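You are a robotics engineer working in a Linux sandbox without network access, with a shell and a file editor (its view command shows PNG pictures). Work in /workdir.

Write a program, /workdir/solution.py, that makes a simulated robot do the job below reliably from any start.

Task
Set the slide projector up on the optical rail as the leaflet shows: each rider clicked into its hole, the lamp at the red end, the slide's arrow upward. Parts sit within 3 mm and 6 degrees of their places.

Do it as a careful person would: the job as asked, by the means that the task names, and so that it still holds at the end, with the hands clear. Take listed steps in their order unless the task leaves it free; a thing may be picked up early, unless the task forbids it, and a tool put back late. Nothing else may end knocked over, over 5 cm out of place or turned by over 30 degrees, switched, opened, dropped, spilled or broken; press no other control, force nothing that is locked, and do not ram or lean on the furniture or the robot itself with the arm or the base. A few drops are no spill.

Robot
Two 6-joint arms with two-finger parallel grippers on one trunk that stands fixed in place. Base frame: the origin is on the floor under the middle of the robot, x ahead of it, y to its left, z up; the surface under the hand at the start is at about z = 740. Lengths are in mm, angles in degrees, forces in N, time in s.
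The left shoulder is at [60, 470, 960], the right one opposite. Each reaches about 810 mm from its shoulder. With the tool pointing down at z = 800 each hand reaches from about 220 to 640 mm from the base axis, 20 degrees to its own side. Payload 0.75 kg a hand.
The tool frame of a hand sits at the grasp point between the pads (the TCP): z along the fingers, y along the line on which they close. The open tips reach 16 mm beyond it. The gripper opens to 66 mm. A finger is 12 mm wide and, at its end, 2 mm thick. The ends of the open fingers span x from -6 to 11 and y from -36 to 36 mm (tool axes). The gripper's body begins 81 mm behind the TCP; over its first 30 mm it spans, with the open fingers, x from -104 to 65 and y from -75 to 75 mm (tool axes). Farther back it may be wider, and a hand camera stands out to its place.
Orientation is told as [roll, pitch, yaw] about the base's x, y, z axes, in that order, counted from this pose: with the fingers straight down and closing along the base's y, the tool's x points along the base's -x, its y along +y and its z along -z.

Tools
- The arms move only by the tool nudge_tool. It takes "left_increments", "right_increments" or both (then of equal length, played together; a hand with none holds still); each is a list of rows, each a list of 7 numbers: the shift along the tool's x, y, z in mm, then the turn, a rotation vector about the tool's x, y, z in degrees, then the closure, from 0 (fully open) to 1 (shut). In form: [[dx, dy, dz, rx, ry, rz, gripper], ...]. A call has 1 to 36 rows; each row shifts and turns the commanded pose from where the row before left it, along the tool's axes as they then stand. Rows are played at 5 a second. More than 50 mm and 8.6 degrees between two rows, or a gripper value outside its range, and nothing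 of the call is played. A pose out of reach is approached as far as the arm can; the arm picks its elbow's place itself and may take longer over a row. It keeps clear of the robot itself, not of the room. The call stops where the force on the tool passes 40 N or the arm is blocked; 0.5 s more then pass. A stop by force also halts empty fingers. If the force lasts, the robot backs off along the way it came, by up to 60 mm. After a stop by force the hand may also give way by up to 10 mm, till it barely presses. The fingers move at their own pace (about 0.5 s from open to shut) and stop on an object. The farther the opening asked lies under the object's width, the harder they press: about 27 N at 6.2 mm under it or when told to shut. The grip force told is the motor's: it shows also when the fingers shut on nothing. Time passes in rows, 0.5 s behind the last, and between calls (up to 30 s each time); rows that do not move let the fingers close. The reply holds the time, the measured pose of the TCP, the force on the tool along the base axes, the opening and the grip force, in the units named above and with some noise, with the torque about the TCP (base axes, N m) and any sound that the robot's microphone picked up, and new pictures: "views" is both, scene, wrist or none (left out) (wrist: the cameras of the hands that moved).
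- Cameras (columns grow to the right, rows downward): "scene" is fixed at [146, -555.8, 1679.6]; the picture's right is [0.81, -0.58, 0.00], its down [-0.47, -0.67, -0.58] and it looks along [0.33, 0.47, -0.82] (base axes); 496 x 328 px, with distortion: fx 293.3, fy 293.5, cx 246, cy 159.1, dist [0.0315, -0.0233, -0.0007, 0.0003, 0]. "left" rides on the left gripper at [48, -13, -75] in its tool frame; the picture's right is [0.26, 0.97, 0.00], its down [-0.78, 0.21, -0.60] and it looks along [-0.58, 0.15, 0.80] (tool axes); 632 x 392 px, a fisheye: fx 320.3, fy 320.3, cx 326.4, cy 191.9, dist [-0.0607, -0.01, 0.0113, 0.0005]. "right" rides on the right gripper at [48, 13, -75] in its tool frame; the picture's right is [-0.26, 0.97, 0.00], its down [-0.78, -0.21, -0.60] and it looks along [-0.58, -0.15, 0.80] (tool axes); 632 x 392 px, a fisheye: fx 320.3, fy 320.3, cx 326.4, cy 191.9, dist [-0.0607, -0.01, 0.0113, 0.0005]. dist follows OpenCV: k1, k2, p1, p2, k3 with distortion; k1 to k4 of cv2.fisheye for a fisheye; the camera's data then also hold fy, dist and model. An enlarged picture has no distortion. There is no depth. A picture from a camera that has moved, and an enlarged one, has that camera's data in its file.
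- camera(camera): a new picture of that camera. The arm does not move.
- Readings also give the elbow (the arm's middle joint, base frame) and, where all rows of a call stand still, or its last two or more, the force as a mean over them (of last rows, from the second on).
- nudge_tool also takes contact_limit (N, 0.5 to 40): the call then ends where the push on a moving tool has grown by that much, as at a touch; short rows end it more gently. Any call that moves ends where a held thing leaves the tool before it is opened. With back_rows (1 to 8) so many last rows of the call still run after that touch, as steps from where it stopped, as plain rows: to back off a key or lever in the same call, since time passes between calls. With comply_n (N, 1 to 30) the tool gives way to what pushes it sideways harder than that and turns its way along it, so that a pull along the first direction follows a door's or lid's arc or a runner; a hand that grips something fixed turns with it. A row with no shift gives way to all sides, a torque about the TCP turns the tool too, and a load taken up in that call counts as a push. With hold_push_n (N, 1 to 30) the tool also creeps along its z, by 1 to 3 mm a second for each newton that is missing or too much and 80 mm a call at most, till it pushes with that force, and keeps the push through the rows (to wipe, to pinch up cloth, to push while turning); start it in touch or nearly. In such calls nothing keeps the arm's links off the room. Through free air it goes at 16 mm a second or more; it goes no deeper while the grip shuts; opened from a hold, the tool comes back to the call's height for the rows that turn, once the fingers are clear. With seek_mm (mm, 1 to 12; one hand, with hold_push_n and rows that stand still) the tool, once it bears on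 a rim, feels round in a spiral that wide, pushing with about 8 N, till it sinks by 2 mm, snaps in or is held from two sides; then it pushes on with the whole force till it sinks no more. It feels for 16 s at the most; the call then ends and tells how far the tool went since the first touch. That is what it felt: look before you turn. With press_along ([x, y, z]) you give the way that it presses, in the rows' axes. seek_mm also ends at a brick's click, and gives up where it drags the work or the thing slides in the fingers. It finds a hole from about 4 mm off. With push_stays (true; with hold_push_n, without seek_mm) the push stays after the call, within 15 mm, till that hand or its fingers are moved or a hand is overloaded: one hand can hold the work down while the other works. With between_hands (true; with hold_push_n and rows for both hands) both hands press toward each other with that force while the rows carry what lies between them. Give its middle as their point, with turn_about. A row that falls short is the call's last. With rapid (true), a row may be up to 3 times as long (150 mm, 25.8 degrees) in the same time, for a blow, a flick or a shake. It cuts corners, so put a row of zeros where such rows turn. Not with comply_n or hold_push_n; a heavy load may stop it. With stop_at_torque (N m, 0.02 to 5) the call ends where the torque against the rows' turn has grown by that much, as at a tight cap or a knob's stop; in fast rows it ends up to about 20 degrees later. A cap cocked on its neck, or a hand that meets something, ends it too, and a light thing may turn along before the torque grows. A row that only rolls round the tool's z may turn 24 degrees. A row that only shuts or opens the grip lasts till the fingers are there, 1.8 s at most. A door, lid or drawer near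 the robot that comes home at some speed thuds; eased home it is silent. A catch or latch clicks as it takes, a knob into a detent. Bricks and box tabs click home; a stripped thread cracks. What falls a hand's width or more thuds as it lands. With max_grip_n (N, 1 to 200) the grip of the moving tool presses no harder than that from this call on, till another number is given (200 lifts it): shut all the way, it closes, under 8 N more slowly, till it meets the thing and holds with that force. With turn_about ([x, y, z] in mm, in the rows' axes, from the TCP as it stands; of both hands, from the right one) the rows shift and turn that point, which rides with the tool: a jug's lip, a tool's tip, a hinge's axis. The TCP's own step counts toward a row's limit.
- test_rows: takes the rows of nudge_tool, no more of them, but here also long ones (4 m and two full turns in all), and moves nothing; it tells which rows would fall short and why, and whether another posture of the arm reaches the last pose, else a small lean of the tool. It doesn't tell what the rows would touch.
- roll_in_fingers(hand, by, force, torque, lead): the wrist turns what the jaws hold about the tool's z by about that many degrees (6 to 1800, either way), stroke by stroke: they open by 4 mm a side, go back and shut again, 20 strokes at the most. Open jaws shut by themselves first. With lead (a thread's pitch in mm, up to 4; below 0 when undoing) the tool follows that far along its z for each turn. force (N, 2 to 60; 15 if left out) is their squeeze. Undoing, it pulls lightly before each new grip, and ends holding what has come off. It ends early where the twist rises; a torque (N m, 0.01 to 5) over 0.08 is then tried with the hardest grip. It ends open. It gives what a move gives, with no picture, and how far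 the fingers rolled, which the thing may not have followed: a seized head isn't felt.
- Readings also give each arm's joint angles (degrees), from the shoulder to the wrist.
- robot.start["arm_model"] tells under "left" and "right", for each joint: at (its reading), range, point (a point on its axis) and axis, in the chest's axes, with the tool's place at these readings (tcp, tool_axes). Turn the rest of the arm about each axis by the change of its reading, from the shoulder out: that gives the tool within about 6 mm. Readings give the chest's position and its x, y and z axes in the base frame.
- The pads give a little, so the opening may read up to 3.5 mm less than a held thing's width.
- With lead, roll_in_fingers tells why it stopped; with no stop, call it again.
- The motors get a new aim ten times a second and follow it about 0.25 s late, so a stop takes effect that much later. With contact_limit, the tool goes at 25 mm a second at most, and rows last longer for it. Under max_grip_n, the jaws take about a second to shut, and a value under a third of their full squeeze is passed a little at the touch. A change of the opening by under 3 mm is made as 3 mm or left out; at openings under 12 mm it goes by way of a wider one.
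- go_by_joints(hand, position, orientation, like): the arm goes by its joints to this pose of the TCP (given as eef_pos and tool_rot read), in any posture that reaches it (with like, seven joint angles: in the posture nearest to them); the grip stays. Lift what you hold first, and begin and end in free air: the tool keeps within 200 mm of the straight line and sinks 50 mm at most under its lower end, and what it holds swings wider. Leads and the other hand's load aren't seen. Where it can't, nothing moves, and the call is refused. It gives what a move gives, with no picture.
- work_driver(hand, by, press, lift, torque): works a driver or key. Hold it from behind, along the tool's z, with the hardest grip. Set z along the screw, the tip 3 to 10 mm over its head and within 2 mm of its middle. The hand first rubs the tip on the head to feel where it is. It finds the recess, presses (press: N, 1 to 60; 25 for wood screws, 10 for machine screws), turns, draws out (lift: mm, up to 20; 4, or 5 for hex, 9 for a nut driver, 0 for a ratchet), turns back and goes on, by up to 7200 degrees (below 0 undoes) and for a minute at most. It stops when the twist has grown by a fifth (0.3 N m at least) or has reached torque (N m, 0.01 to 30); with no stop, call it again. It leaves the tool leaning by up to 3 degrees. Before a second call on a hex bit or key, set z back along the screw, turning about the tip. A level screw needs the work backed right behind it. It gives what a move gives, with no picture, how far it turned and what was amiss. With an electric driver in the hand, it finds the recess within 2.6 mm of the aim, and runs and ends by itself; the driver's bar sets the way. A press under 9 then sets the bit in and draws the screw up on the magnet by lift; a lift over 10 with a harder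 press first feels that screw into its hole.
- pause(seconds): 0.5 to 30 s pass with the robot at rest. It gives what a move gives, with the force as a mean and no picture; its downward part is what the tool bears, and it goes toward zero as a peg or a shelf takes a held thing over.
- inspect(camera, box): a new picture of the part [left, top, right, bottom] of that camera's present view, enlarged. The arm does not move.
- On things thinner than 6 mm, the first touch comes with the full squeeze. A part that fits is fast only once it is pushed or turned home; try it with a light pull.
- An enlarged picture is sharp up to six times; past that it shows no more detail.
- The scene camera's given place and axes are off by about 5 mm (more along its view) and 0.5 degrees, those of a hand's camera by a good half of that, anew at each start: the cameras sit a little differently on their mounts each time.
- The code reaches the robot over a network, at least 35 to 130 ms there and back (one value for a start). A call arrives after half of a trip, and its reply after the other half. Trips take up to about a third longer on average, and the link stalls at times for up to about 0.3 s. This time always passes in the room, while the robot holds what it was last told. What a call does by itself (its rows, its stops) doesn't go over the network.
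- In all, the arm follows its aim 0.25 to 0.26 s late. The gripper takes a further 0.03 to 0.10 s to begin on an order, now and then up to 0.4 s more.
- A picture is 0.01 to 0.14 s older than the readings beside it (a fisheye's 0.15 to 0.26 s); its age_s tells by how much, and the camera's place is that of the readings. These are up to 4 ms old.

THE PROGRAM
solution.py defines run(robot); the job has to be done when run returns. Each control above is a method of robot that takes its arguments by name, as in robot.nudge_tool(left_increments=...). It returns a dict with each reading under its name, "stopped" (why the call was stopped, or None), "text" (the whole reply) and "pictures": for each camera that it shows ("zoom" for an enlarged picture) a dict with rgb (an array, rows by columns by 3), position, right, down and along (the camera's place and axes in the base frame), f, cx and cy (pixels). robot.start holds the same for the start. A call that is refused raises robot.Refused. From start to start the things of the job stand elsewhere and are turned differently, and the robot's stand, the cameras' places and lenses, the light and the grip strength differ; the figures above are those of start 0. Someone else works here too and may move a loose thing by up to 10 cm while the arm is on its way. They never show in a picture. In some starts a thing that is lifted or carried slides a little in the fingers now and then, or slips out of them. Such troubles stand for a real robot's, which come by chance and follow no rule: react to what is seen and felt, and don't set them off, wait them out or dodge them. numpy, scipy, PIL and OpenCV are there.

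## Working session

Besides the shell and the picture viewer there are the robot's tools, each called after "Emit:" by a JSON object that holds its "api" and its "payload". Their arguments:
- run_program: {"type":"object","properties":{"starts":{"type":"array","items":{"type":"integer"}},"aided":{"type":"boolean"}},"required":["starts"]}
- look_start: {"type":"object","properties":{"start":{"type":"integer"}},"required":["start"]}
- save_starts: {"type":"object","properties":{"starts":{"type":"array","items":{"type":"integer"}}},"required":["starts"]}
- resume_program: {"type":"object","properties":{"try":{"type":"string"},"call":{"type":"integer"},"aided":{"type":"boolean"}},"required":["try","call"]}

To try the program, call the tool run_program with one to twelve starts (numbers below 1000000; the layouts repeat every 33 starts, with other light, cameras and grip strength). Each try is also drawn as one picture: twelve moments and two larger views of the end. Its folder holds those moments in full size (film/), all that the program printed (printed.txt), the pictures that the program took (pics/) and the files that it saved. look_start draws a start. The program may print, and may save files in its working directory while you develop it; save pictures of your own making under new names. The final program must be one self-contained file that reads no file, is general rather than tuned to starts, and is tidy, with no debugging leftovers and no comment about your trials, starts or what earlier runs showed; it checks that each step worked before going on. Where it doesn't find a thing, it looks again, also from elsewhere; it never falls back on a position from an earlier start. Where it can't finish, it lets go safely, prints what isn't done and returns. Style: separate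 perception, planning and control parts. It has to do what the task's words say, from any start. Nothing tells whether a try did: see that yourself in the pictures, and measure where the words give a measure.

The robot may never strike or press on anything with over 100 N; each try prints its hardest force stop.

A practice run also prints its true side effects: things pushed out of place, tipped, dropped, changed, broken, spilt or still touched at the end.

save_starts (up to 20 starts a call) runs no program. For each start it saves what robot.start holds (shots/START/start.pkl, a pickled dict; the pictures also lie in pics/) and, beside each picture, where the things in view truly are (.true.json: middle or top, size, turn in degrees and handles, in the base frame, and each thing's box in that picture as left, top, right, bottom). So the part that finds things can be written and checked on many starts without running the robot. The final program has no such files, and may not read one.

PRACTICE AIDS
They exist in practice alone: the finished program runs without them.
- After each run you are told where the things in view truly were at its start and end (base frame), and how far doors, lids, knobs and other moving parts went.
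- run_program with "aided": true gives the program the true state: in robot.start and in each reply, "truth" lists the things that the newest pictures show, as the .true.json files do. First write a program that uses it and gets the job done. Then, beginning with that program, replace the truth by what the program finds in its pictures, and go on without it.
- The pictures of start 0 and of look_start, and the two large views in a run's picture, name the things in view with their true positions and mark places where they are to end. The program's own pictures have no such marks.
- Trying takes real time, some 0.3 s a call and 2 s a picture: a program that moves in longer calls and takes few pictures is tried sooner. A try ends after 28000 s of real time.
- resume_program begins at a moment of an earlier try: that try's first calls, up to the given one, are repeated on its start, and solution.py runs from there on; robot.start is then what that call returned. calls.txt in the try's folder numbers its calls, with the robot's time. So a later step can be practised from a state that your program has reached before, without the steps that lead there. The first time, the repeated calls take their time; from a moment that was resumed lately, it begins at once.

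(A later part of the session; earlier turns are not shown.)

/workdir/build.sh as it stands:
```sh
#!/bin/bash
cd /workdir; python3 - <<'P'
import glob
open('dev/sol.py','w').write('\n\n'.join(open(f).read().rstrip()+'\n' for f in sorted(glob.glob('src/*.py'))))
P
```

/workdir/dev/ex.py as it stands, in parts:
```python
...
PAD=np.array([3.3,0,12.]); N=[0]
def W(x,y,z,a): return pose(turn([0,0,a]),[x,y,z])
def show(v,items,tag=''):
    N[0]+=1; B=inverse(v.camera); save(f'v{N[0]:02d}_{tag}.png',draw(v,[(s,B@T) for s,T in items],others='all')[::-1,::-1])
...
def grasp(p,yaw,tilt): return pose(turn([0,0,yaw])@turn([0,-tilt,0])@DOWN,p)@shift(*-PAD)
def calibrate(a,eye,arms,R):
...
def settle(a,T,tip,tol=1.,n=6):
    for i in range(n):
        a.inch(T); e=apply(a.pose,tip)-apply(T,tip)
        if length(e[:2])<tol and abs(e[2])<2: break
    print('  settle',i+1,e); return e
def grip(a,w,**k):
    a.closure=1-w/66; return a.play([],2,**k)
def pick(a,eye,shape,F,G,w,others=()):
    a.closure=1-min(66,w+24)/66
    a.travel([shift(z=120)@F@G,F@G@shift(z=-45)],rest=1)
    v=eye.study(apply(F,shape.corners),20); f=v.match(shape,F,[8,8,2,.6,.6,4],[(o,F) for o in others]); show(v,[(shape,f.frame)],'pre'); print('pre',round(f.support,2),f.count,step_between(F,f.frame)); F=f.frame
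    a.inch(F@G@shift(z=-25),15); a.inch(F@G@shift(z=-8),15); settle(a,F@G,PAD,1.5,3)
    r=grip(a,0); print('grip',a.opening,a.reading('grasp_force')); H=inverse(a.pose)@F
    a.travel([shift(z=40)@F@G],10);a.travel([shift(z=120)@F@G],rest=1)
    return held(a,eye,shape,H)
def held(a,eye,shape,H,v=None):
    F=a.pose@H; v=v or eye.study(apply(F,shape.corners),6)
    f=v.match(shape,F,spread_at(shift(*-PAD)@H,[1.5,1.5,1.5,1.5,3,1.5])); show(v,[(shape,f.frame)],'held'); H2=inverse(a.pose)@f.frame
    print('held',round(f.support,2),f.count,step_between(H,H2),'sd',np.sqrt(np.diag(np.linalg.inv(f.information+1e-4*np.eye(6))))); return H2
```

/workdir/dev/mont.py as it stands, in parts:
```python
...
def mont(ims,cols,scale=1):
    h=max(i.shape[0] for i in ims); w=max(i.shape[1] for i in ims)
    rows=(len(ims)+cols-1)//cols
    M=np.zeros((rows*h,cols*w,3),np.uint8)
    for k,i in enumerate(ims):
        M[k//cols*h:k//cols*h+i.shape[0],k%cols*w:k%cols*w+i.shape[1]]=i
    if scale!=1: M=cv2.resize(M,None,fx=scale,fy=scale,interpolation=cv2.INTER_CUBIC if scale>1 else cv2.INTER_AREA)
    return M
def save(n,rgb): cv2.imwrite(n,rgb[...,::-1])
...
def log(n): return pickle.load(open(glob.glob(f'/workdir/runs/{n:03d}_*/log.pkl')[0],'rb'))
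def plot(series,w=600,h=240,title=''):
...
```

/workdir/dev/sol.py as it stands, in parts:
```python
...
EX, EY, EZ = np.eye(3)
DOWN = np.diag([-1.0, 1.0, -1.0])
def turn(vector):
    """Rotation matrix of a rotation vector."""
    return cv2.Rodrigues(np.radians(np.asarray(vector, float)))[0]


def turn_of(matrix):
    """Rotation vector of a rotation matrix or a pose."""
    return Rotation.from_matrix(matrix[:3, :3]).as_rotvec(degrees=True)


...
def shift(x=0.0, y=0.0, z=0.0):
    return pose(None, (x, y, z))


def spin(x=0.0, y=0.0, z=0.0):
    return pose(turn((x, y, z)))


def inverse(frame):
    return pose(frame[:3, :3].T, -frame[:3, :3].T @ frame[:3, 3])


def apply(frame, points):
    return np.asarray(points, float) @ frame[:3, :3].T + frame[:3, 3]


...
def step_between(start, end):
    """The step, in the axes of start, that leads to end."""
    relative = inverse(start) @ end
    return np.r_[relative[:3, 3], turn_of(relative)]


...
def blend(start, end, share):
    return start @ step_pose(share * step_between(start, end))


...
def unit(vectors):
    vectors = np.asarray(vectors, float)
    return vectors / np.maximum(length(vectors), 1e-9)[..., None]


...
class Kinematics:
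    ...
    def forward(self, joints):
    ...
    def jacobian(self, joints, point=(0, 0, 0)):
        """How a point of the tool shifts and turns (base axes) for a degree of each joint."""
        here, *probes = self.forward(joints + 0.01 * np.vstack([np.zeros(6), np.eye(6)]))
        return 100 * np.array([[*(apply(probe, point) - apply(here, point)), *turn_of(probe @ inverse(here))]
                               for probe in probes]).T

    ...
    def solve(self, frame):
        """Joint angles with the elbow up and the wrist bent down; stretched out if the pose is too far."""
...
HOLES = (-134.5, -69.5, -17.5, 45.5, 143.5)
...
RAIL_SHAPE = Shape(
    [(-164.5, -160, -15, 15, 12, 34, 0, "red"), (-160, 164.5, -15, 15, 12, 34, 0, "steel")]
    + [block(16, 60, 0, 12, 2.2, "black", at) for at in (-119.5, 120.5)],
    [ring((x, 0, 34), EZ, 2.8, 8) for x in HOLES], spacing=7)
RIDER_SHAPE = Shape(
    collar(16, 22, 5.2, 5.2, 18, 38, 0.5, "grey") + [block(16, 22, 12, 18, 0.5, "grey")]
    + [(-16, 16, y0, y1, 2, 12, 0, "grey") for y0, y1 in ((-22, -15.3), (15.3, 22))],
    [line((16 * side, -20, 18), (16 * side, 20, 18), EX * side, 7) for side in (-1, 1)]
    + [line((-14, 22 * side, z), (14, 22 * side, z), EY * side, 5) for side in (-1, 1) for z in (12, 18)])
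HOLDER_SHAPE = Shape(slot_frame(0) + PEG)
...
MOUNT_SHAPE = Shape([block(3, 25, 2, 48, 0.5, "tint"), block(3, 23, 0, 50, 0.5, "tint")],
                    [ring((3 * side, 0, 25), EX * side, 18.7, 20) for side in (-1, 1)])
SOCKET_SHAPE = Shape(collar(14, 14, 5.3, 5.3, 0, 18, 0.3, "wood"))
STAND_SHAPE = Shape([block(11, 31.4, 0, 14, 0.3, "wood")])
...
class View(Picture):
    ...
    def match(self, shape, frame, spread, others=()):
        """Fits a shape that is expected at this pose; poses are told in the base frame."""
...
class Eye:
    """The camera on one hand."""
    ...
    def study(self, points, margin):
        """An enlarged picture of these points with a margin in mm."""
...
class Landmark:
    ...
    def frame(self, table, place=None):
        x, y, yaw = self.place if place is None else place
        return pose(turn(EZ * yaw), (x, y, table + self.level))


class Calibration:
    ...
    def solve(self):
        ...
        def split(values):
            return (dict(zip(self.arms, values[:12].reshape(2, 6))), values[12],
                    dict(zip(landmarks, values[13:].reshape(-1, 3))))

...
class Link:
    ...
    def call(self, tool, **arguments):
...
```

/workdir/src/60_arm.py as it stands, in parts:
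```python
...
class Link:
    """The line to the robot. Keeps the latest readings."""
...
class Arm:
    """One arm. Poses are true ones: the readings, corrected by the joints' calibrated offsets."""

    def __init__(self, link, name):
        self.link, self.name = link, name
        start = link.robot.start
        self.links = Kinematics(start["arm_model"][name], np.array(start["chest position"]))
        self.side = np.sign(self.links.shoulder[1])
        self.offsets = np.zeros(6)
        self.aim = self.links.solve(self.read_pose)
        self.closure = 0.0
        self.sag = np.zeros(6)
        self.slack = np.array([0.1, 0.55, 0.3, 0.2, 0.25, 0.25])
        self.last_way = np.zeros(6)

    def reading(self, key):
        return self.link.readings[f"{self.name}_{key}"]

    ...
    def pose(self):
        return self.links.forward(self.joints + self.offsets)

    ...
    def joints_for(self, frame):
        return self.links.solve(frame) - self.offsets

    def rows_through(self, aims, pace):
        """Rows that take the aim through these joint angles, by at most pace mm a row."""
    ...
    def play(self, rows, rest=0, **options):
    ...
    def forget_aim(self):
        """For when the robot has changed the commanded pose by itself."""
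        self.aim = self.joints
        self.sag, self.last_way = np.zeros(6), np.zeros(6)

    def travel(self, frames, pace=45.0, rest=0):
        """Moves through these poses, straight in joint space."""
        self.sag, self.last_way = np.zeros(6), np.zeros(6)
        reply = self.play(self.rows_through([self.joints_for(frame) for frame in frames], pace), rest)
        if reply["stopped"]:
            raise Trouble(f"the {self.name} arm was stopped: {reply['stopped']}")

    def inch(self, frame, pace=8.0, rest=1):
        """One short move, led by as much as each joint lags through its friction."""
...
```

```bash
cd /workdir; python3 -c "
import pickle,numpy as np
np.set_printoptions(precision=2,suppress=True,linewidth=170)
L=pickle.load(open('runs/012_start3/log.pkl','rb')); print(L[:,[0,6,1,7,2,8,3,9,4,10,5,11]])"
```

```text
[[-0.04  0.1   1.96  8.28 -0.36  0.73 -7.72  0.1   0.39 -0.39  7.18  0.07]
 [-0.03 -0.42  1.4   7.26  1.07  6.11 -0.15  0.22  1.18  2.39  0.99  0.2 ]
 [-0.12 -0.57  2.7  10.98  0.66  2.22 -0.79 -0.06 -0.7   0.08  0.48 -0.06]
 [-0.25 -0.9   2.12 11.03  0.82  4.57 -2.16 -0.    0.76  1.26  2.52  0.01]
 [ 0.12 -0.43  2.51 11.35  0.57  2.7  -1.11 -0.07 -0.2   0.43  1.09 -0.07]
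 [ 0.23 -0.01  1.51  6.15 -0.41 -0.32 -1.29 -0.02  0.41 -0.46  1.58 -0.03]
 [-0.31 -0.52  2.37  9.23 -0.11  1.62  2.22 -0.01  0.56  0.1  -2.05 -0.01]
 [ 0.28 -0.32  2.17 10.74  0.87  4.3   1.05  0.05  0.78  1.18 -0.43  0.03]
 [ 0.04 -0.42  2.01  8.9   1.24  6.66 -0.08  0.17  1.23  2.59  1.44  0.14]
 [ 0.31 -0.11  2.73  9.79  0.42  3.71 -2.12  0.19  0.84  1.12  3.06  0.16]
 [-0.15 -0.42  2.44  9.74  0.37  3.05 -0.14  0.14  0.41  0.67  0.74  0.13]
 [-0.27 -0.28  2.51  9.84  0.03  0.42 -0.18 -0.36 -1.4  -3.34 -0.13  0.02]
 [-0.16 -0.28  0.91  5.72  0.78  4.25 -1.19 -1.09  0.04  0.4  -0.16 -0.07]
 [-0.25 -0.29  1.93  7.16  0.04  0.52 -0.11 -0.35 -0.79 -2.14 -0.11  0.03]
 [ 0.16  0.16  1.49  6.87  0.97  4.6  -0.72 -0.88  0.22  0.45  0.66  0.12]
 [ 0.28  0.16  1.88  7.8   0.49  2.36 -0.61 -0.75 -0.3  -1.2  -0.19 -0.09]
 [ 0.26  0.46  1.59  8.02  0.37  1.11 -0.23 -0.27 -1.01 -2.37  0.02 -0.11]
 [ 0.01  0.15  1.93 11.84  1.3   5.85 -1.61 -1.38 -0.57 -1.07  0.85 -0.11]
 [-0.08  0.06  2.23 13.14  1.08  5.79 -1.24 -1.41 -0.8  -1.55 -0.15 -0.14]
 [ 0.6   0.48  2.73 11.12  1.12  5.83 -1.   -1.12  0.46 -0.53  0.   -0.03]
 [ 0.26 -0.    0.92  5.48  0.73  3.34 -1.12 -0.77  0.61  0.19  0.79  0.04]
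 [-0.18 -0.3   1.46  8.08  1.25  5.32 -1.52 -1.28  0.    0.14  0.75  0.05]
 [-0.03  0.2   1.35  8.46  0.86  4.09 -0.9  -0.85 -0.24 -0.75  0.78  0.  ]
 [-0.34  0.01  1.29  8.16  1.3   5.61 -1.16 -1.27  0.45  0.4   0.32 -0.07]
 [-0.58 -0.14  0.57  5.42  0.91  4.23 -1.01 -0.94  0.22  0.6   0.58 -0.03]
 [-0.05  0.03  2.12 10.74  0.98  3.94 -0.79 -0.96 -0.83 -1.76 -1.25 -0.15]]
```

```bash
cd /workdir
cat >> src/60_arm.py <<'E'

    def lean(self, forces, point, frame=None, rest=0):
        """Pushes with a point of the tool by each force in turn, by aiming the soft joints past where they stand."""
        joints = self.joints if frame is None else self.joints_for(frame)
        give = np.degrees(self.links.jacobian(joints + self.offsets, point)[:3]) / 1000 / self.STIFFNESS
        return self.play(self.rows_through([joints + self.sag + force @ give for force in forces], 8), rest)
E
sed -i 's/^    def __init__(self, link, name):/    STIFFNESS = np.array([1.5, 4.5, 4.5, 0.85, 2.0, 0.3])\n\n&/' src/60_arm.py
./build.sh; cat >> dev/ex.py <<'E'
def snd(r): return [l[:80] for l in r['text'].split('\n') if not l.startswith(('left','right','time','chest','truth','stops so'))]
def align(a,eye,shape,H,seat,tshape,TF,z,extra=()):
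    a.inch(TF@seat@shift(z=z)@inverse(H),15)
    v=eye.study(np.vstack([apply(a.pose@H,shape.corners).reshape(-1,3),(TF@seat)[:3,3]]),20); H=held(a,eye,shape,H,v)
    f=v.match(tshape,TF,[2,2,1.5,.5,.5,1],[(shape,a.pose@H)]); show(v,[(tshape,f.frame),(shape,a.pose@H)],'tgt')
    print('tgt',round(f.support,2),f.count,step_between(TF@seat,f.frame@seat)); return H,f.frame
def release(a,w):
    a.lean([np.zeros(3)],PAD); grip(a,min(66,w+16)); a.travel([a.pose@shift(z=-60)],20)
E
cat > solution.py <<'E'
import sys; sys.path.insert(0,'/workdir/dev')
from ex import *
def run(robot):
    link=Link(robot); arms=[Arm(link,'left'),Arm(link,'right')]; a=arms[1]; eye=Eye(a)
    arms[0].travel([pose(DOWN,[330,470,1050])])
    R=calibrate(a,eye,arms,W(476,-41,740,-86)); D=R@inverse(W(476,-41,740,-86))
    def st(t,r): print('   ',t,step_between(T@seat,a.pose@H),a.reading('ft_force'),snd(r))
    goal=lambda z,o=(0,0):T@seat@shift(*o,z)@inverse(H)
    H=pick(a,eye,RIDER_SHAPE,D@W(326,-154,740,24),grasp([0,0,26],0,10),44); T=R; seat=shift(HOLES[4],0,22)@spin(z=180)
    a.travel([goal(100),goal(35)]); H,T=align(a,eye,RIDER_SHAPE,H,seat,RAIL_SHAPE,T,18); settle(a,goal(14),H[:3,3]); st('in',a.inch(goal(4)))
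    for n in (10,15,20,25,30,34):
        r=a.lean([-EZ*n],PAD); st(n,r)
        if snd(r): break
    H=held(a,eye,RIDER_SHAPE,H); st('end',r); release(a,44)
    T=T@seat; seat=shift(z=18)
    H=pick(a,eye,HOLDER_SHAPE,D@W(553,-277,749,90),grasp([0,0,39],-90,20),14,[SOCKET_SHAPE])
    a.travel([goal(100),goal(45)])
    for o in ((0,0),(1.8,0),(0,1.8),(-2.5,0),(0,-2.5),(2.5,2.5),(0,0),(0,0)):
        print('OFF',o); H,T=align(a,eye,HOLDER_SHAPE,H,seat,RIDER_SHAPE,T,27); settle(a,goal(23,o),H[:3,3],.8); st('in',a.inch(goal(14,o)))
        if step_between(T@seat,a.pose@H)[2]>17.5:
            if o[0]==2.5:
                r=a.play([],3,hold_push_n=8,seek_mm=5,press_along=(a.pose[:3,:3].T@-EZ).tolist()); a.forget_aim(); st('seek',r); print(r['text'][-400:])
            else:
              for k in (3,6,9):
                e=(goal(20)@H)[:3,3]-(a.pose@H)[:3,3]
                if e[2]>3: break
                st('lean',a.lean([unit(e*[1,1,0])*k-EZ*6],H[:3,3],goal(18)))
        if step_between(T@seat,a.pose@H)[2]<17.5:
            st('down',a.inch(goal(0))); r=a.lean([-EZ*8],H[:3,3]); st('home',r)
        H=held(a,eye,HOLDER_SHAPE,H); st('end',r); a.lean([np.zeros(3)],PAD)
    release(a,14)
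    T=T@seat; seat=shift(z=42)
    H=pick(a,eye,MOUNT_SHAPE,D@W(363,-352,749,90),grasp([0,0,41],0,15),50,[STAND_SHAPE])
    a.travel([goal(100),goal(60)])
    for o in ((0,0),(2,0),(0,2.5),(0,0)):
        print('OFF',o); H,T=align(a,eye,MOUNT_SHAPE,H,seat,HOLDER_SHAPE,T,41); settle(a,goal(37,o),H[:3,3],.8); st('in',a.inch(goal(27,o)))
        if step_between(T@seat,a.pose@H)[2]<31:
            st('down',a.inch(goal(0))); r=a.lean([-EZ*8],H[:3,3]); st('home',r)
        H=held(a,eye,MOUNT_SHAPE,H); st('end',r); a.lean([np.zeros(3)],PAD)
    release(a,50)
E
```

```text
(no output)
```

Emit:
{"api": "run_program", "payload": {"starts": [3], "aided": true}}

```text
start 3: the program ran to its end; ended at 218 s after 190 calls; force stops 0; side effects: none; picture: runs/013_start3/film.png
truly, at the start (base frame, mm): optical rail middle [476.0, -41.0, 757.0], turned -86.0 degrees; green lamp house middle [742.0, 441.0, 767.0], turned 46.0 degrees; black mount holder middle [542.0, 210.0, 787.0], turned -93.0 degrees; black mount holder middle [546.0, 285.0, 787.0], turned -93.0 degrees; black mount holder middle [553.0, -277.0, 787.0], turned -90.0 degrees; white screen middle [538.0, -432.0, 805.0], turned -90.0 degrees; yellow filter middle [550.0, 365.0, 774.0], turned -93.0 degrees; blue condenser lens middle [363.0, -432.0, 774.0], turned -90.0 degrees; orange arrow slide middle [363.0, -352.0, 774.0], turned -90.0 degrees; red projection lens middle [513.0, -352.0, 774.0], turned -90.0 degrees; grey rider middle [268.0, 149.0, 756.0], turned 51.0 degrees; grey rider middle [397.0, 232.0, 768.0], turned -61.0 degrees; grey rider middle [324.0, 307.0, 768.0], turned -116.0 degrees; grey rider middle [326.0, -154.0, 759.0], turned -156.0 degrees; grey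 rider middle [461.0, -300.0, 768.0], turned 51.0 degrees; left optics parts board middle [446.0, 291.0, 753.0], turned -93.0 degrees
truly, at the end (base frame, mm): optical rail middle [474.0, -42.0, 757.0], turned -87.0 degrees; green lamp house middle [742.0, 441.0, 767.0], turned 46.0 degrees; black mount holder middle [542.0, 210.0, 787.0], turned -93.0 degrees; black mount holder middle [546.0, 285.0, 787.0], turned -93.0 degrees; black mount holder middle [482.0, -185.0, 818.0], turned -87.0 degrees; white screen middle [532.0, -433.0, 805.0], turned -90.0 degrees; yellow filter middle [550.0, 365.0, 774.0], turned -93.0 degrees; blue condenser lens middle [358.0, -433.0, 774.0], turned -90.0 degrees; orange arrow slide middle [481.0, -185.0, 847.0], turned -87.0 degrees; red projection lens middle [507.0, -353.0, 774.0], turned -90.0 degrees; grey rider middle [268.0, 149.0, 756.0], turned 51.0 degrees; grey rider middle [397.0, 232.0, 768.0], turned -61.0 degrees; grey rider middle [324.0, 307.0, 768.0], turned -116.0 degrees; grey rider middle [482.0, -185.0, 781.0], turned -86.0 degrees; grey rider middle [455.0, -301.0, 768.0], turned 52.0 degrees; right optics parts board middle [447.0, -353.0, 753.0], turned -90.0 degrees
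-0.64 -0.48 -0.23  0.08 -0.12] [-1.7, -1.4, 14.0] []
held 0.79 70 [-0.33 -0.2   0.19 -0.18  0.5   0.19] sd [0.14 0.18 0.1  0.13 0.14 0.08]
    end [ 0.34 -0.84 -0.29 -0.41  0.58  0.07] [-1.7, -1.4, 14.0] []
pre 0.87 59 [-1.38  0.9  -1.16  0.21  0.24 -0.06]
  settle 1 [ 0.3  -0.71 -0.18]
grip 48.9 29.3
held 0.65 67 [ 0.55 -0.53  0.63  0.21 -0.65  0.33] sd [0.11 0.09 0.19 0.21 0.17 0.23]
OFF (0, 0)
held 0.64 67 [-0.02  0.02 -0.14  0.12  0.09 -0.16] sd [0.14 0.12 0.25 0.28 0.24 0.3 ]
tgt 0.84 117 [ 0.69 -0.07 -0.22 -0.51  0.18  0.25]
  settle 1 [-0.13  0.19  1.31]
    in [-0.13  0.18 24.06  0.27  0.44  0.2 ] [-3.2, -2.8, 1.0] []
    down [ 1.66 -0.81  3.93  0.12 -0.19 -0.07] [-0.2, 0.2, 2.5] []
    home [ 1.4   0.08  3.24  0.31 -0.18 -0.22] [1.6, 1.4, 10.2] []
held 0.66 69 [-0.62  1.78 -2.42  0.45 -0.66  0.83] sd [0.12 0.1  0.23 0.31 0.17 0.29]
    end [ 0.79  1.87  0.83  0.76 -0.84  0.61] [1.6, 1.4, 10.2] []
OFF (2, 0)
held 0.65 68 [ 0.58 -1.95 -1.17 -0.73  0.78 -0.74] sd [0.14 0.13 0.24 0.32 0.22 0.31]
tgt 0.83 120 [-0.31  1.24  0.08 -0.09  0.04 -0.11]
  settle 5 [-0.09  0.07 -1.56]
    in [ 1.07  0.12 26.77  0.12 -0.08  0.01] [1.7, 0.6, 2.5] []
    down [ 0.67 -0.72  0.77  0.12 -0.1  -0.02] [0.3, 0.1, 1.4] []
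    home [-0.03 -0.31 -0.44  0.11  0.11 -0.12] [-1.3, -0.9, 6.3] []
held 0.73 68 [-0.45  1.2   0.88  0.5  -0.57  0.62] sd [0.11 0.1  0.19 0.28 0.15 0.26]
    end [-0.48  0.89  0.45  0.61 -0.46  0.5 ] [-1.3, -0.9, 6.3] []
OFF (0, 2.5)
held 0.65 68 [ 0.45 -1.25 -0.87 -0.55  0.56 -0.61] sd [0.14 0.13 0.24 0.32 0.22 0.31]
tgt 0.85 123 [-0.08 -0.3   0.12 -0.06 -0.02 -0.63]
  settle 1 [-0.06 -0.16 -0.61]
    in [ 0.03  2.48 28.14 -0.04 -0.47 -0.01] [1.6, 0.4, 2.0] []
    down [0.68 0.99 1.33 0.2  0.34 0.15] [1.0, 0.9, 2.0] []
    home [-0.95  0.43 -0.17  0.08  0.74  0.32] [2.0, 2.1, 4.6] []
held 0.72 68 [-0.36  1.24  0.69  0.88 -0.48  0.89] sd [0.12 0.12 0.21 0.27 0.15 0.24]
    end [-1.31  1.67  0.53  0.97  0.25  1.21] [2.0, 2.1, 4.6] []
OFF (0, 0)
held 0.64 68 [ 0.32 -1.17 -0.64 -0.72  0.43 -0.85] sd [0.14 0.13 0.24 0.32 0.22 0.31]
tgt 0.82 113 [ 0.04  0.32  0.09 -0.01  0.   -0.12]
  settle 1 [ 0.03  0.66 -0.41]
    in [ 0.1   0.35 27.77  0.17  0.2  -0.32] [0.3, -0.3, 2.2] []
    down [ 0.35  0.03 -0.12  0.19 -0.13  0.16] [0.1, -0.4, 1.8] []
    home [ 0.14 -0.16 -0.72  0.19 -0.13  0.16] [3.3, 2.0, 7.9] []
held 0.75 68 [-0.22  1.11  0.47  0.6  -0.34  0.77] sd [0.1  0.1  0.18 0.26 0.15 0.24]
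    end [-0.09  0.95 -0.25  0.79 -0.48  0.92] [3.3, 2.0, 7.9] []
```

```bash
cd /workdir; sed 's/ sd \[.*//' runs/013_start3/printed.txt | cut -c1-200 | tr -s ' ' | tail -n +6
```

```text
pre 0.87 80 [ 1.06 0.05 -0.2 0.11 -0.03 -0.74]
 settle 1 [-0.13 1.13 0.6 ]
grip 43.6 29.1
held 0.91 67 [ 1.63 1.16 0.13 -0.26 -0.32 0.75]
held 0.9 67 [-0.11 -0.1 0.05 -0.2 0.23 -0.41]
tgt 0.85 163 [ 0.52 -1.99 -0.31 0.15 0.04 0.14]
 settle 2 [ 0.41 -0.88 -0.49]
 in [-0.68 -3.84 12.03 -0.78 0. -0.07] [-2.6, -3.4, 10.2] []
 10 [-0.71 -3.82 12.02 -0.77 -0.1 -0.17] [1.4, 0.0, 9.8] []
 15 [-0.79 -3.83 11.92 -0.78 0.01 -0.37] [1.7, 0.4, 14.1] []
 20 [-0.88 -3.93 11.72 -0.78 0.11 -0.37] [2.5, 2.1, 18.7] []
 25 [-0.78 -4.17 11.21 -0.98 0.1 -0.41] [2.6, 2.2, 22.2] []
 30 [-0.71 -4.34 10.49 -1.07 -0.01 -0.43] [5.4, 3.9, 23.8] []
 34 [-4.75 0.41 -3.01 -0.04 0.77 -0.44] [5.0, 4.3, 22.1] []
held 0.86 67 [0.02 1.2 1.95 2.71 0.31 0.21]
 end [-4.69 1.62 -1.06 2.68 1.06 -0.24] [5.0, 4.3, 22.1] []
pre 0.88 96 [-0.13 -2.45 -1.57 0.03 -0.08 -0.32]
 settle 1 [ 0.08 -0.11 0.76]
grip 12.9 29.1
held 0.85 65 [-0.76 -0.77 0.39 -0.33 0.11 -0.43]
OFF (0, 0)
held 0.76 65 [-0.12 0.44 0.07 0.47 0.08 -0.06]
tgt 0.39 59 [ 0.98 -2.87 -0.02 0.32 0.06 0.07]
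 settle 6 [ 1.76 -0.73 0.74]
 in [ 1.07 -3.16 21.8 -0.83 -0.69 -0.02] [-0.4, -1.6, 20.4] []
 lean [ 0.71 -1.19 20.91 -0.45 -0.39 -0.03] [3.1, 0.6, 13.8] []
 lean [-1.33 2.35 18.74 0.12 0.11 -0.11] [4.6, 1.4, 17.7] ['heard: snap']
 lean [ 0.41 0.48 18.62 -0.16 -0.28 -0.17] [-6.2, -6.2, 10.1] []
held 0.8 65 [-0.47 -3.85 0.66 -4.99 0.75 -0.37]
 end [-0.08 -3.37 19.29 -5.15 0.48 -0.55] [-6.2, -6.2, 10.1] []
OFF (1.8, 0)
held 0.8 69 [ 0.69 0.79 0.74 0.41 -0.93 -0. ]
tgt 0.83 54 [-1.8 4.72 -0.03 0.13 -0.46 -0.48]
 settle 6 [ 0.89 -0.45 -0.68]
 in [ 2.76 -1.81 19.81 -0.58 0.07 0.46] [-1.1, -1.5, 9.5] []
 lean [ 1.42 -0.54 19.84 -0.07 0.09 0.36] [-0.1, 2.2, 9.8] []
 lean [ 0.42 -0.7 19.66 0.02 0.19 0.23] [2.5, 5.3, 12.1] []
 lean [ 0.1 1. 19.38 0.42 0.22 0.13] [4.3, 5.0, 12.2] []
held 0.77 79 [ 0.38 -1.27 0.3 -1.96 -0.53 0.36]
 end [ 0.49 -0.28 19.67 -1.54 -0.31 0.5 ] [4.3, 5.0, 12.2] []
OFF (0, 1.8)
held 0.7 76 [-0.01 -1.04 -1.24 -1.72 0.14 -0.11]
tgt 0.85 55 [-0.14 0.9 -0.94 0.29 -0.11 -0.3 ]
 settle 1 [-0.14 0.06 -0.42]
 in [ 0.66 0.61 13.78 -0.21 -0.21 0.16] [-1.8, -0.7, 4.0] []
 down [ 0.71 0.56 2.32 0.17 -0.08 -0.38] [-4.2, -3.1, 8.0] []
 home [ 0.9 0.67 2.32 0.29 -0.27 -0.43] [-4.9, -4.1, 7.8] []
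held 0.81 77 [-0.3 -0.14 -1.56 0.38 0.28 0.16]
 end [ 0.61 0.54 0.76 0.67 0.01 -0.27] [-4.9, -4.1, 7.8] []
OFF (-2.5, 0)
held 0.79 76 [-0.12 -0.31 0.01 -0.35 0.08 -0.06]
tgt 0.79 54 [0.18 0.16 0.21 0.04 0.02 0.13]
 settle 4 [0.52 0.13 1.58]
 in [-1.05 -2.42 20.03 -0.59 -0.2 0.1 ] [0.4, 0.6, 14.7] []
 lean [ 0.56 3.29 14.55 0.48 0.26 0. ] [2.0, -1.3, 1.0] []
 down [ 0.55 0.96 -0.37 0.19 -0.04 -0.04] [0.8, 0.2, 14.2] []
 home [ 0.64 0.76 -0.38 0.09 -0.04 -0.04] [2.3, -0.6, 12.7] []
held 0.8 73 [-0.35 -0.92 0.62 -1.28 0.61 -0.1 ]
 end [ 0.29 -0.16 0.23 -1.2 0.57 -0.15] [2.3, -0.6, 12.7] []
OFF (0, -2.5)
held 0.78 74 [ 0.19 -0.34 -0.04 -0.49 -0.32 -0.09]
tgt 0.83 50 [-0.3 2.27 0.08 -0.08 -0.12 -0.2 ]
 settle 2 [-0.47 0.09 1.7 ]
 in [ 1.68 -5.85 19.98 -1.02 -0.63 -0.1 ] [-0.2, 0.4, 15.0] []
 lean [ 0.05 -2.54 20.03 -0.35 -0.1 -0.11] [6.1, 3.5, 7.6] []
 lean [-0.53 2.57 17.86 0.43 0.24 -0.27] [3.4, -1.0, 4.3] []
 lean [-0.68 1. 18.95 0.12 0.32 -0.09] [-9.9, -4.1, 1.9] []
held 0.78 79 [ 0.46 -2.16 0.74 -2.99 -0.58 0.01]
 end [-0.22 -1.15 19.68 -2.86 -0.26 -0.07] [-9.9, -4.1, 1.9] []
OFF (2.5, 2.5)
held 0.79 78 [-0.21 0.39 -0.17 0.59 0.16 -0.06]
tgt 0.8 55 [ 0.27 0.34 -0.14 0.04 -0.05 -0.05]
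 settle 2 [ 0.54 -0.32 1.15]
 in [ 3.74 0.77 19.98 -0.76 -0.49 0.31] [0.9, 1.0, 13.3] []
 seek [ 1.72 -2.89 9.12 -0.26 0.76 -0.8 ] [-1.1, 0.4, 5.7] ['the right tool went since the first touch: [4.0, -0.7, -11.0]', 'stopped in row 3 (right hand): it sank and bears again, or is held fr
.5]
right_elbow: [238.2, -341.0, 1173.0]
right joints allow a turn about the tool's z of: [140.0, -200.0]
the right tool went since the first touch: [4.0, -0.7, -11.0]
chest position: [-0.3, -0.0, 960.0]
chest axes: [[1.0, 0.0, 0.0002], [0.0, 1.0, 0.0], [-0.0002, 0.0, 1.0]]
stopped in row 3 (right hand): it sank and bears again, or is held from two sides; the commanded pose is now the measured one
 down [ 1.49 -2.75 6.84 -0.69 -0.37 -0.52] [0.9, 0.3, 8.6] []
 home [ 1.28 -2.65 6.14 -0.69 -0.37 -0.42] [0.9, -0.7, 5.2] []
held 0.84 64 [-1.26 2.77 1. 3.87 1.98 0.15]
 end [ 0.04 0.14 7.1 3.19 1.59 -0.27] [0.9, -0.7, 5.2] []
OFF (0, 0)
held 0.78 70 [ 0.4 -0.45 0.12 -0.7 -0.64 -0.21]
tgt 0.79 51 [-0.04 -0.47 -0.16 0.35 -0.19 0.23]
 settle 2 [ 0.34 -0.53 -0.1 ]
 in [ 0.34 -1.95 20.73 -0.89 -0.1 0.33] [-0.4, -1.7, 15.1] []
 lean [-0.2 1.8 19.67 0.22 -0.15 0.14] [0.2, -1.7, 3.8] []
 lean [-1.37 0.08 19.89 -0.09 -0.06 -0.08] [-4.7, -1.9, 0.7] []
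 lean [ 1.59 0.37 20.04 -0.06 -0.75 -0.43] [3.3, -6.0, 3.2] []
held 0.8 72 [ 0.26 -0.17 -0.07 -0.21 -0.39 0.2 ]
 end [ 1.85 0.19 19.97 -0.27 -1.14 -0.22] [3.3, -6.0, 3.2] []
OFF (0, 0)
held 0.75 70 [ 0. -0.07 0.11 -0.18 0. -0.1 ]
tgt 0.76 55 [ 0.06 0.07 0.68 -0.21 0.29 0.05]
 settle 4 [-0.09 0. -0.84]
 in [ 1.37 -1.78 20.02 -0.49 -0.45 0.21] [-2.2, -1.4, 13.2] []
 lean [ 1.17 -1.58 20.02 -0.49 -0.45 -0.09] [2.3, 2.1, 9.5] []
 lean [-0.59 0.74 19.76 0.09 -0.02 0.02] [-1.0, -0.1, 11.5] []
 lean [-0.39 2.44 12.87 0.48 0.1 -0.21] [-6.1, -5.3, 0.4] []
 down [ 0.71 -0.16 -0.28 -0.14 0.19 -0.04] [-3.1, -3.1, 10.7] []
 home [ 0.68 -0.64 -0.48 -0.23 0.08 -0.12] [-1.7, -1.4, 14.0] []
held 0.79 70 [-0.33 -0.2 0.19 -0.18 0.5 0.19]
 end [ 0.34 -0.84 -0.29 -0.41 0.58 0.07] [-1.7, -1.4, 14.0] []
pre 0.87 59 [-1.38 0.9 -1.16 0.21 0.24 -0.06]
 settle 1 [ 0.3 -0.71 -0.18]
grip 48.9 29.3
held 0.65 67 [ 0.55 -0.53 0.63 0.21 -0.65 0.33]
OFF (0, 0)
held 0.64 67 [-0.02 0.02 -0.14 0.12 0.09 -0.16]
tgt 0.84 117 [ 0.69 -0.07 -0.22 -0.51 0.18 0.25]
 settle 1 [-0.13 0.19 1.31]
 in [-0.13 0.18 24.06 0.27 0.44 0.2 ] [-3.2, -2.8, 1.0] []
 down [ 1.66 -0.81 3.93 0.12 -0.19 -0.07] [-0.2, 0.2, 2.5] []
 home [ 1.4 0.08 3.24 0.31 -0.18 -0.22] [1.6, 1.4, 10.2] []
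held 0.66 69 [-0.62 1.78 -2.42 0.45 -0.66 0.83]
 end [ 0.79 1.87 0.83 0.76 -0.84 0.61] [1.6, 1.4, 10.2] []
OFF (2, 0)
held 0.65 68 [ 0.58 -1.95 -1.17 -0.73 0.78 -0.74]
tgt 0.83 120 [-0.31 1.24 0.08 -0.09 0.04 -0.11]
 settle 5 [-0.09 0.07 -1.56]
 in [ 1.07 0.12 26.77 0.12 -0.08 0.01] [1.7, 0.6, 2.5] []
 down [ 0.67 -0.72 0.77 0.12 -0.1 -0.02] [0.3, 0.1, 1.4] []
 home [-0.03 -0.31 -0.44 0.11 0.11 -0.12] [-1.3, -0.9, 6.3] []
held 0.73 68 [-0.45 1.2 0.88 0.5 -0.57 0.62]
 end [-0.48 0.89 0.45 0.61 -0.46 0.5 ] [-1.3, -0.9, 6.3] []
OFF (0, 2.5)
held 0.65 68 [ 0.45 -1.25 -0.87 -0.55 0.56 -0.61]
tgt 0.85 123 [-0.08 -0.3 0.12 -0.06 -0.02 -0.63]
 settle 1 [-0.06 -0.16 -0.61]
 in [ 0.03 2.48 28.14 -0.04 -0.47 -0.01] [1.6, 0.4, 2.0] []
 down [0.68 0.99 1.33 0.2 0.34 0.15] [1.0, 0.9, 2.0] []
 home [-0.95 0.43 -0.17 0.08 0.74 0.32] [2.0, 2.1, 4.6] []
held 0.72 68 [-0.36 1.24 0.69 0.88 -0.48 0.89]
 end [-1.31 1.67 0.53 0.97 0.25 1.21] [2.0, 2.1, 4.6] []
OFF (0, 0)
held 0.64 68 [ 0.32 -1.17 -0.64 -0.72 0.43 -0.85]
tgt 0.82 113 [ 0.04 0.32 0.09 -0.01 0. -0.12]
 settle 1 [ 0.03 0.66 -0.41]
 in [ 0.1 0.35 27.77 0.17 0.2 -0.32] [0.3, -0.3, 2.2] []
 down [ 0.35 0.03 -0.12 0.19 -0.13 0.16] [0.1, -0.4, 1.8] []
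 home [ 0.14 -0.16 -0.72 0.19 -0.13 0.16] [3.3, 2.0, 7.9] []
held 0.75 68 [-0.22 1.11 0.47 0.6 -0.34 0.77]
 end [-0.09 0.95 -0.25 0.79 -0.48 0.92] [3.3, 2.0, 7.9] []
```

```bash
cd /workdir
cat > solution.py <<'E'
import sys; sys.path.insert(0,'/workdir/dev')
from sol import *
import pickle
def run(robot):
    a=Arm(Link(robot),'right'); L=[]
    T=pose(turn([0,0,90])@turn([0,-20,0])@DOWN,[380,-60,900])
    a.travel([T]); q0=a.aim.copy()
    for j,(st,n) in enumerate([(.06,7),(.2,9),(.12,8),(.12,6),(.12,6),(.15,4)]):
        for k in list(range(1,n))+list(range(n,-n,-1))+list(range(-n,1)):
            q=q0.copy(); q[j]+=k*st; F=a.links.forward(q)
            r=a.link.call('go_by_joints',hand='right',position=F[:3,3].tolist(),orientation=Rotation.from_matrix(F[:3,:3]@DOWN).as_euler('xyz',degrees=True).tolist(),like=np.insert(q,2,0).tolist())
            L.append((j,q-q0,a.joints-q0,np.array(a.reading('joint angles'))[[0,1,3,4,5,6]]-q0,a.reading('ft_force')))
    print(r['text'][-300:])
    pickle.dump(L,open('log.pkl','wb'))
E
cat > dev/t10.py <<'E'
from mont import *
L=log(int(sys.argv[1])); ims=[]
for j in range(6):
    R=[l for l in L if l[0]==j]; Q=np.array([l[3] for l in R]); 
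    ims.append(plot([[l[1][j] for l in R]]+[Q[:,k]-(Q[0,k] if k!=j else 0) for k in range(6)],title=f'J{j+1} aim black; J1 r J2 g J3 b J4 m J5 c J6 y',h=260))
save('../tmp/a.png',mont(ims,2))
E
```

```text
(no output)
```

Emit:
{"api": "run_program", "payload": {"starts": [3], "aided": true}}

```text
start 3: the program ran to its end; ended at 123 s after 161 calls; force stops 0; side effects: none; picture: runs/014_start3/film.png
truly, at the start (base frame, mm): optical rail middle [476.0, -41.0, 757.0], turned -86.0 degrees; green lamp house middle [742.0, 441.0, 767.0], turned 46.0 degrees; black mount holder middle [542.0, 210.0, 787.0], turned -93.0 degrees; black mount holder middle [546.0, 285.0, 787.0], turned -93.0 degrees; black mount holder middle [553.0, -277.0, 787.0], turned -90.0 degrees; white screen middle [538.0, -432.0, 805.0], turned -90.0 degrees; yellow filter middle [550.0, 365.0, 774.0], turned -93.0 degrees; blue condenser lens middle [363.0, -432.0, 774.0], turned -90.0 degrees; orange arrow slide middle [363.0, -352.0, 774.0], turned -90.0 degrees; red projection lens middle [513.0, -352.0, 774.0], turned -90.0 degrees; grey rider middle [268.0, 149.0, 756.0], turned 51.0 degrees; grey rider middle [397.0, 232.0, 768.0], turned -61.0 degrees; grey rider middle [324.0, 307.0, 768.0], turned -116.0 degrees; grey rider middle [326.0, -154.0, 759.0], turned -156.0 degrees; grey rider middle [461.0, -300.0, 768.0], turned 51.0 degrees; left optics parts board middle [446.0, 291.0, 753.0], turned -93.0 degrees
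truly, at the end (base frame, mm): optical rail middle [476.0, -41.0, 757.0], turned -86.0 degrees; green lamp house middle [742.0, 441.0, 767.0], turned 46.0 degrees; black mount holder middle [542.0, 210.0, 787.0], turned -93.0 degrees; black mount holder middle [546.0, 285.0, 787.0], turned -93.0 degrees; black mount holder middle [553.0, -277.0, 787.0], turned -90.0 degrees; white screen middle [538.0, -432.0, 805.0], turned -90.0 degrees; yellow filter middle [550.0, 365.0, 774.0], turned -93.0 degrees; blue condenser lens middle [363.0, -432.0, 774.0], turned -90.0 degrees; orange arrow slide middle [363.0, -352.0, 774.0], turned -90.0 degrees; red projection lens middle [513.0, -352.0, 774.0], turned -90.0 degrees; grey rider middle [268.0, 149.0, 756.0], turned 51.0 degrees; grey rider middle [397.0, 232.0, 768.0], turned -61.0 degrees; grey rider middle [324.0, 307.0, 768.0], turned -116.0 degrees; grey rider middle [326.0, -154.0, 759.0], turned -156.0 degrees; grey rider middle [461.0, -300.0, 768.0], turned 51.0 degrees; left optics parts board middle [446.0, 291.0, 753.0], turned -93.0 degrees
: [-0.9, -0.6, 0.1]
right_moment: [-0.01, -0.07, 0.01]
right_grip_width: 66.0
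right_grasp_force: 0.1
right_joint angles: [46.9, 27.8, 0.0, 85.2, 16.6, 54.5, -51.4]
right_elbow: [192.0, -329.9, 1198.1]
chest position: [-0.1, -0.0, 960.0]
chest axes: [[1.0, 0.0, 0.0], [0.0, 1.0, 0.0], [0.0, 0.0, 1.0]]
```

```bash
cd /workdir/dev; python3 t10.py 14
```

```text
(no output)
```

View /workdir/tmp/a.png

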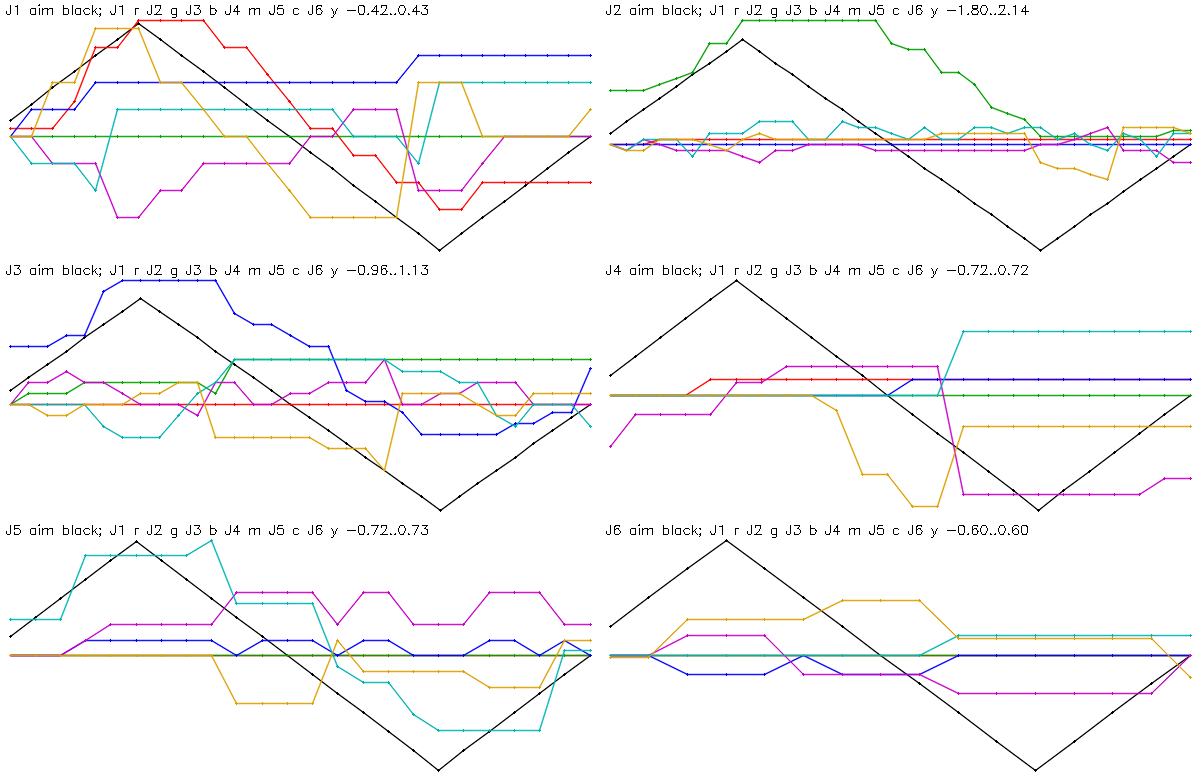

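```bash
cd /workdir; cat > solution.py <<'E'
import sys; sys.path.insert(0,'/workdir/dev')
from ex import *
def run(robot):
    a=Arm(Link(robot),'right'); rng=np.random.default_rng(1); tip=[10,0,45.]
    T=pose(turn([0,0,90])@turn([0,-20,0])@DOWN,[400,-60,860])
    rad=unit((T[:3,3]-a.links.shoulder)*[1,1,0]); tan=np.cross(EZ,rad); B=np.array([rad,tan,EZ])
    a.travel([shift(z=30)@T])
    def go(F,n,**k):
        A=a.links.forward(a.aim); a.aim=a.links.solve(F); fr=[blend(A,F,i/n) for i in range(n+1)]
        return [[*step_between(x,y).tolist(),0] for x,y in zip(fr,fr[1:])]
    for name,d,roll,n,m in (('vert',(0,0,24),0,3,1),('slant',(-12,6,24),0,3,1),('fast',(-12,6,24),0,1,3),('roll',(-12,6,24),8,3,3),('slow',(-12,6,24),0,8,8),('inward',(12,6,24),0,3,8)):
        E=[];D=[]
        for i in range(10):
            F=shift(*rng.uniform(-2,2,3))@T
            a.play(go(shift(*(d@B))@F@spin(z=roll),2)+go(F,n))
            e=np.r_[B@(apply(a.pose,tip)-apply(F,tip)),B@turn_of(a.pose@inverse(F))]; E.append(e)
            F=shift(z=-5)@F; a.play(go(F,m)); D.append(np.r_[B@(apply(a.pose,tip)-apply(F,tip)),B@turn_of(a.pose@inverse(F))]-e)
        print(name,np.mean(E,0),'sd',np.std(E,0)); print('   step',m,np.mean(D,0),'sd',np.std(D,0))
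E
```

```text
(no output)
```

Emit:
{"api": "run_program", "payload": {"starts": [3], "aided": true}}

```text
start 3: the program ran to its end; ended at 184 s after 121 calls; force stops 0; side effects: none; picture: runs/015_start3/film.png
truly, at the start (base frame, mm): optical rail middle [476.0, -41.0, 757.0], turned -86.0 degrees; green lamp house middle [742.0, 441.0, 767.0], turned 46.0 degrees; black mount holder middle [542.0, 210.0, 787.0], turned -93.0 degrees; black mount holder middle [546.0, 285.0, 787.0], turned -93.0 degrees; black mount holder middle [553.0, -277.0, 787.0], turned -90.0 degrees; white screen middle [538.0, -432.0, 805.0], turned -90.0 degrees; yellow filter middle [550.0, 365.0, 774.0], turned -93.0 degrees; blue condenser lens middle [363.0, -432.0, 774.0], turned -90.0 degrees; orange arrow slide middle [363.0, -352.0, 774.0], turned -90.0 degrees; red projection lens middle [513.0, -352.0, 774.0], turned -90.0 degrees; grey rider middle [268.0, 149.0, 756.0], turned 51.0 degrees; grey rider middle [397.0, 232.0, 768.0], turned -61.0 degrees; grey rider middle [324.0, 307.0, 768.0], turned -116.0 degrees; grey rider middle [326.0, -154.0, 759.0], turned -156.0 degrees; grey rider middle [461.0, -300.0, 768.0], turned 51.0 degrees; left optics parts board middle [446.0, 291.0, 753.0], turned -93.0 degrees
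truly, at the end (base frame, mm): optical rail middle [476.0, -41.0, 757.0], turned -86.0 degrees; green lamp house middle [742.0, 441.0, 767.0], turned 46.0 degrees; black mount holder middle [542.0, 210.0, 787.0], turned -93.0 degrees; black mount holder middle [546.0, 285.0, 787.0], turned -93.0 degrees; black mount holder middle [553.0, -277.0, 787.0], turned -90.0 degrees; white screen middle [538.0, -432.0, 805.0], turned -90.0 degrees; yellow filter middle [550.0, 365.0, 774.0], turned -93.0 degrees; blue condenser lens middle [363.0, -432.0, 774.0], turned -90.0 degrees; orange arrow slide middle [363.0, -352.0, 774.0], turned -90.0 degrees; red projection lens middle [513.0, -352.0, 774.0], turned -90.0 degrees; grey rider middle [268.0, 149.0, 756.0], turned 51.0 degrees; grey rider middle [397.0, 232.0, 768.0], turned -61.0 degrees; grey rider middle [324.0, 307.0, 768.0], turned -116.0 degrees; grey rider middle [326.0, -154.0, 759.0], turned -156.0 degrees; grey rider middle [461.0, -300.0, 768.0], turned 51.0 degrees; left optics parts board middle [446.0, 291.0, 753.0], turned -93.0 degrees
vert [ 2.89  0.14  7.59  0.02 -0.73  0.09] sd [0.5  1.17 0.75 0.02 0.07 0.11]
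   step 1 [ 0.37 -0.    0.58 -0.04 -0.1  -0.01] sd [0.34 0.16 1.06 0.03 0.09 0.05]
slant [-1.84  2.48  4.4   0.06  0.05  0.23] sd [0.47 0.76 0.52 0.02 0.02 0.01]
   step 1 [ 2.03 -0.35  1.52 -0.01 -0.31 -0.1 ] sd [0.24 0.27 0.54 0.02 0.06 0.06]
fast [-2.12  2.81  4.67  0.07  0.06  0.22] sd [0.46 0.91 0.72 0.   0.   0.03]
   step 3 [ 2.14 -0.91  1.38 -0.02 -0.3  -0.03] sd [0.49 0.6  0.73 0.01 0.15 0.06]
roll [-2.5   1.6   3.93  0.11  0.14  0.06] sd [0.66 0.76 0.47 0.07 0.08 0.14]
   step 3 [ 1.98 -0.84  1.04 -0.12 -0.28  0.07] sd [0.53 0.59 0.65 0.13 0.12 0.14]
slow [-3.17  2.79  0.54  0.11  0.17  0.17] sd [0.17 1.16 1.11 0.03 0.04 0.  ]
   step 8 [ 1.97 -0.41  1.44 -0.01 -0.3  -0.01] sd [0.66 0.39 0.8  0.03 0.16 0.05]
inward [ 0.91  4.22 -2.54  0.07  0.02  0.18] sd [0.91 0.63 1.79 0.01 0.17 0.03]
   step 8 [ 1.29 -0.15  3.92  0.01 -0.41 -0.05] sd [0.33 0.21 0.75 0.03 0.09 0.07]
```

```bash
cd /workdir; cat > solution.py <<'E'
import sys; sys.path.insert(0,'/workdir/dev')
from ex import *
def run(robot):
    a=Arm(Link(robot),'right'); rng=np.random.default_rng(1); tip=[0,0,0.]
    T=pose(turn([0,0,90])@turn([0,-20,0])@DOWN,[400,-60,860])
    rad=unit((T[:3,3]-a.links.shoulder)*[1,1,0]); tan=np.cross(EZ,rad); B=np.array([rad,tan,EZ])
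    a.travel([shift(z=30)@T])
    def go(F,n,**k):
        A=a.links.forward(a.aim); a.aim=a.links.solve(F); fr=[blend(A,F,i/n) for i in range(n+1)]
        return [[*step_between(x,y).tolist(),0] for x,y in zip(fr,fr[1:])]
    for name,d,roll,n,m in (('fast',(-12,6,24),0,1,3),('slow',(-12,6,24),0,8,8)):
        for i in range(10):
            s=rng.uniform(-2,2,3)*(i<7); F=shift(*(s@B))@T
            a.play(go(shift(*(d@B))@F@spin(z=roll),2)+go(F,n))
            e=np.r_[B@(apply(a.pose,tip)-apply(F,tip)),B@turn_of(a.pose@inverse(F))]
            print(name,s,e,a.aim-np.delete(a.reading('joint angles'),2))
E
```

```text
(no output)
```

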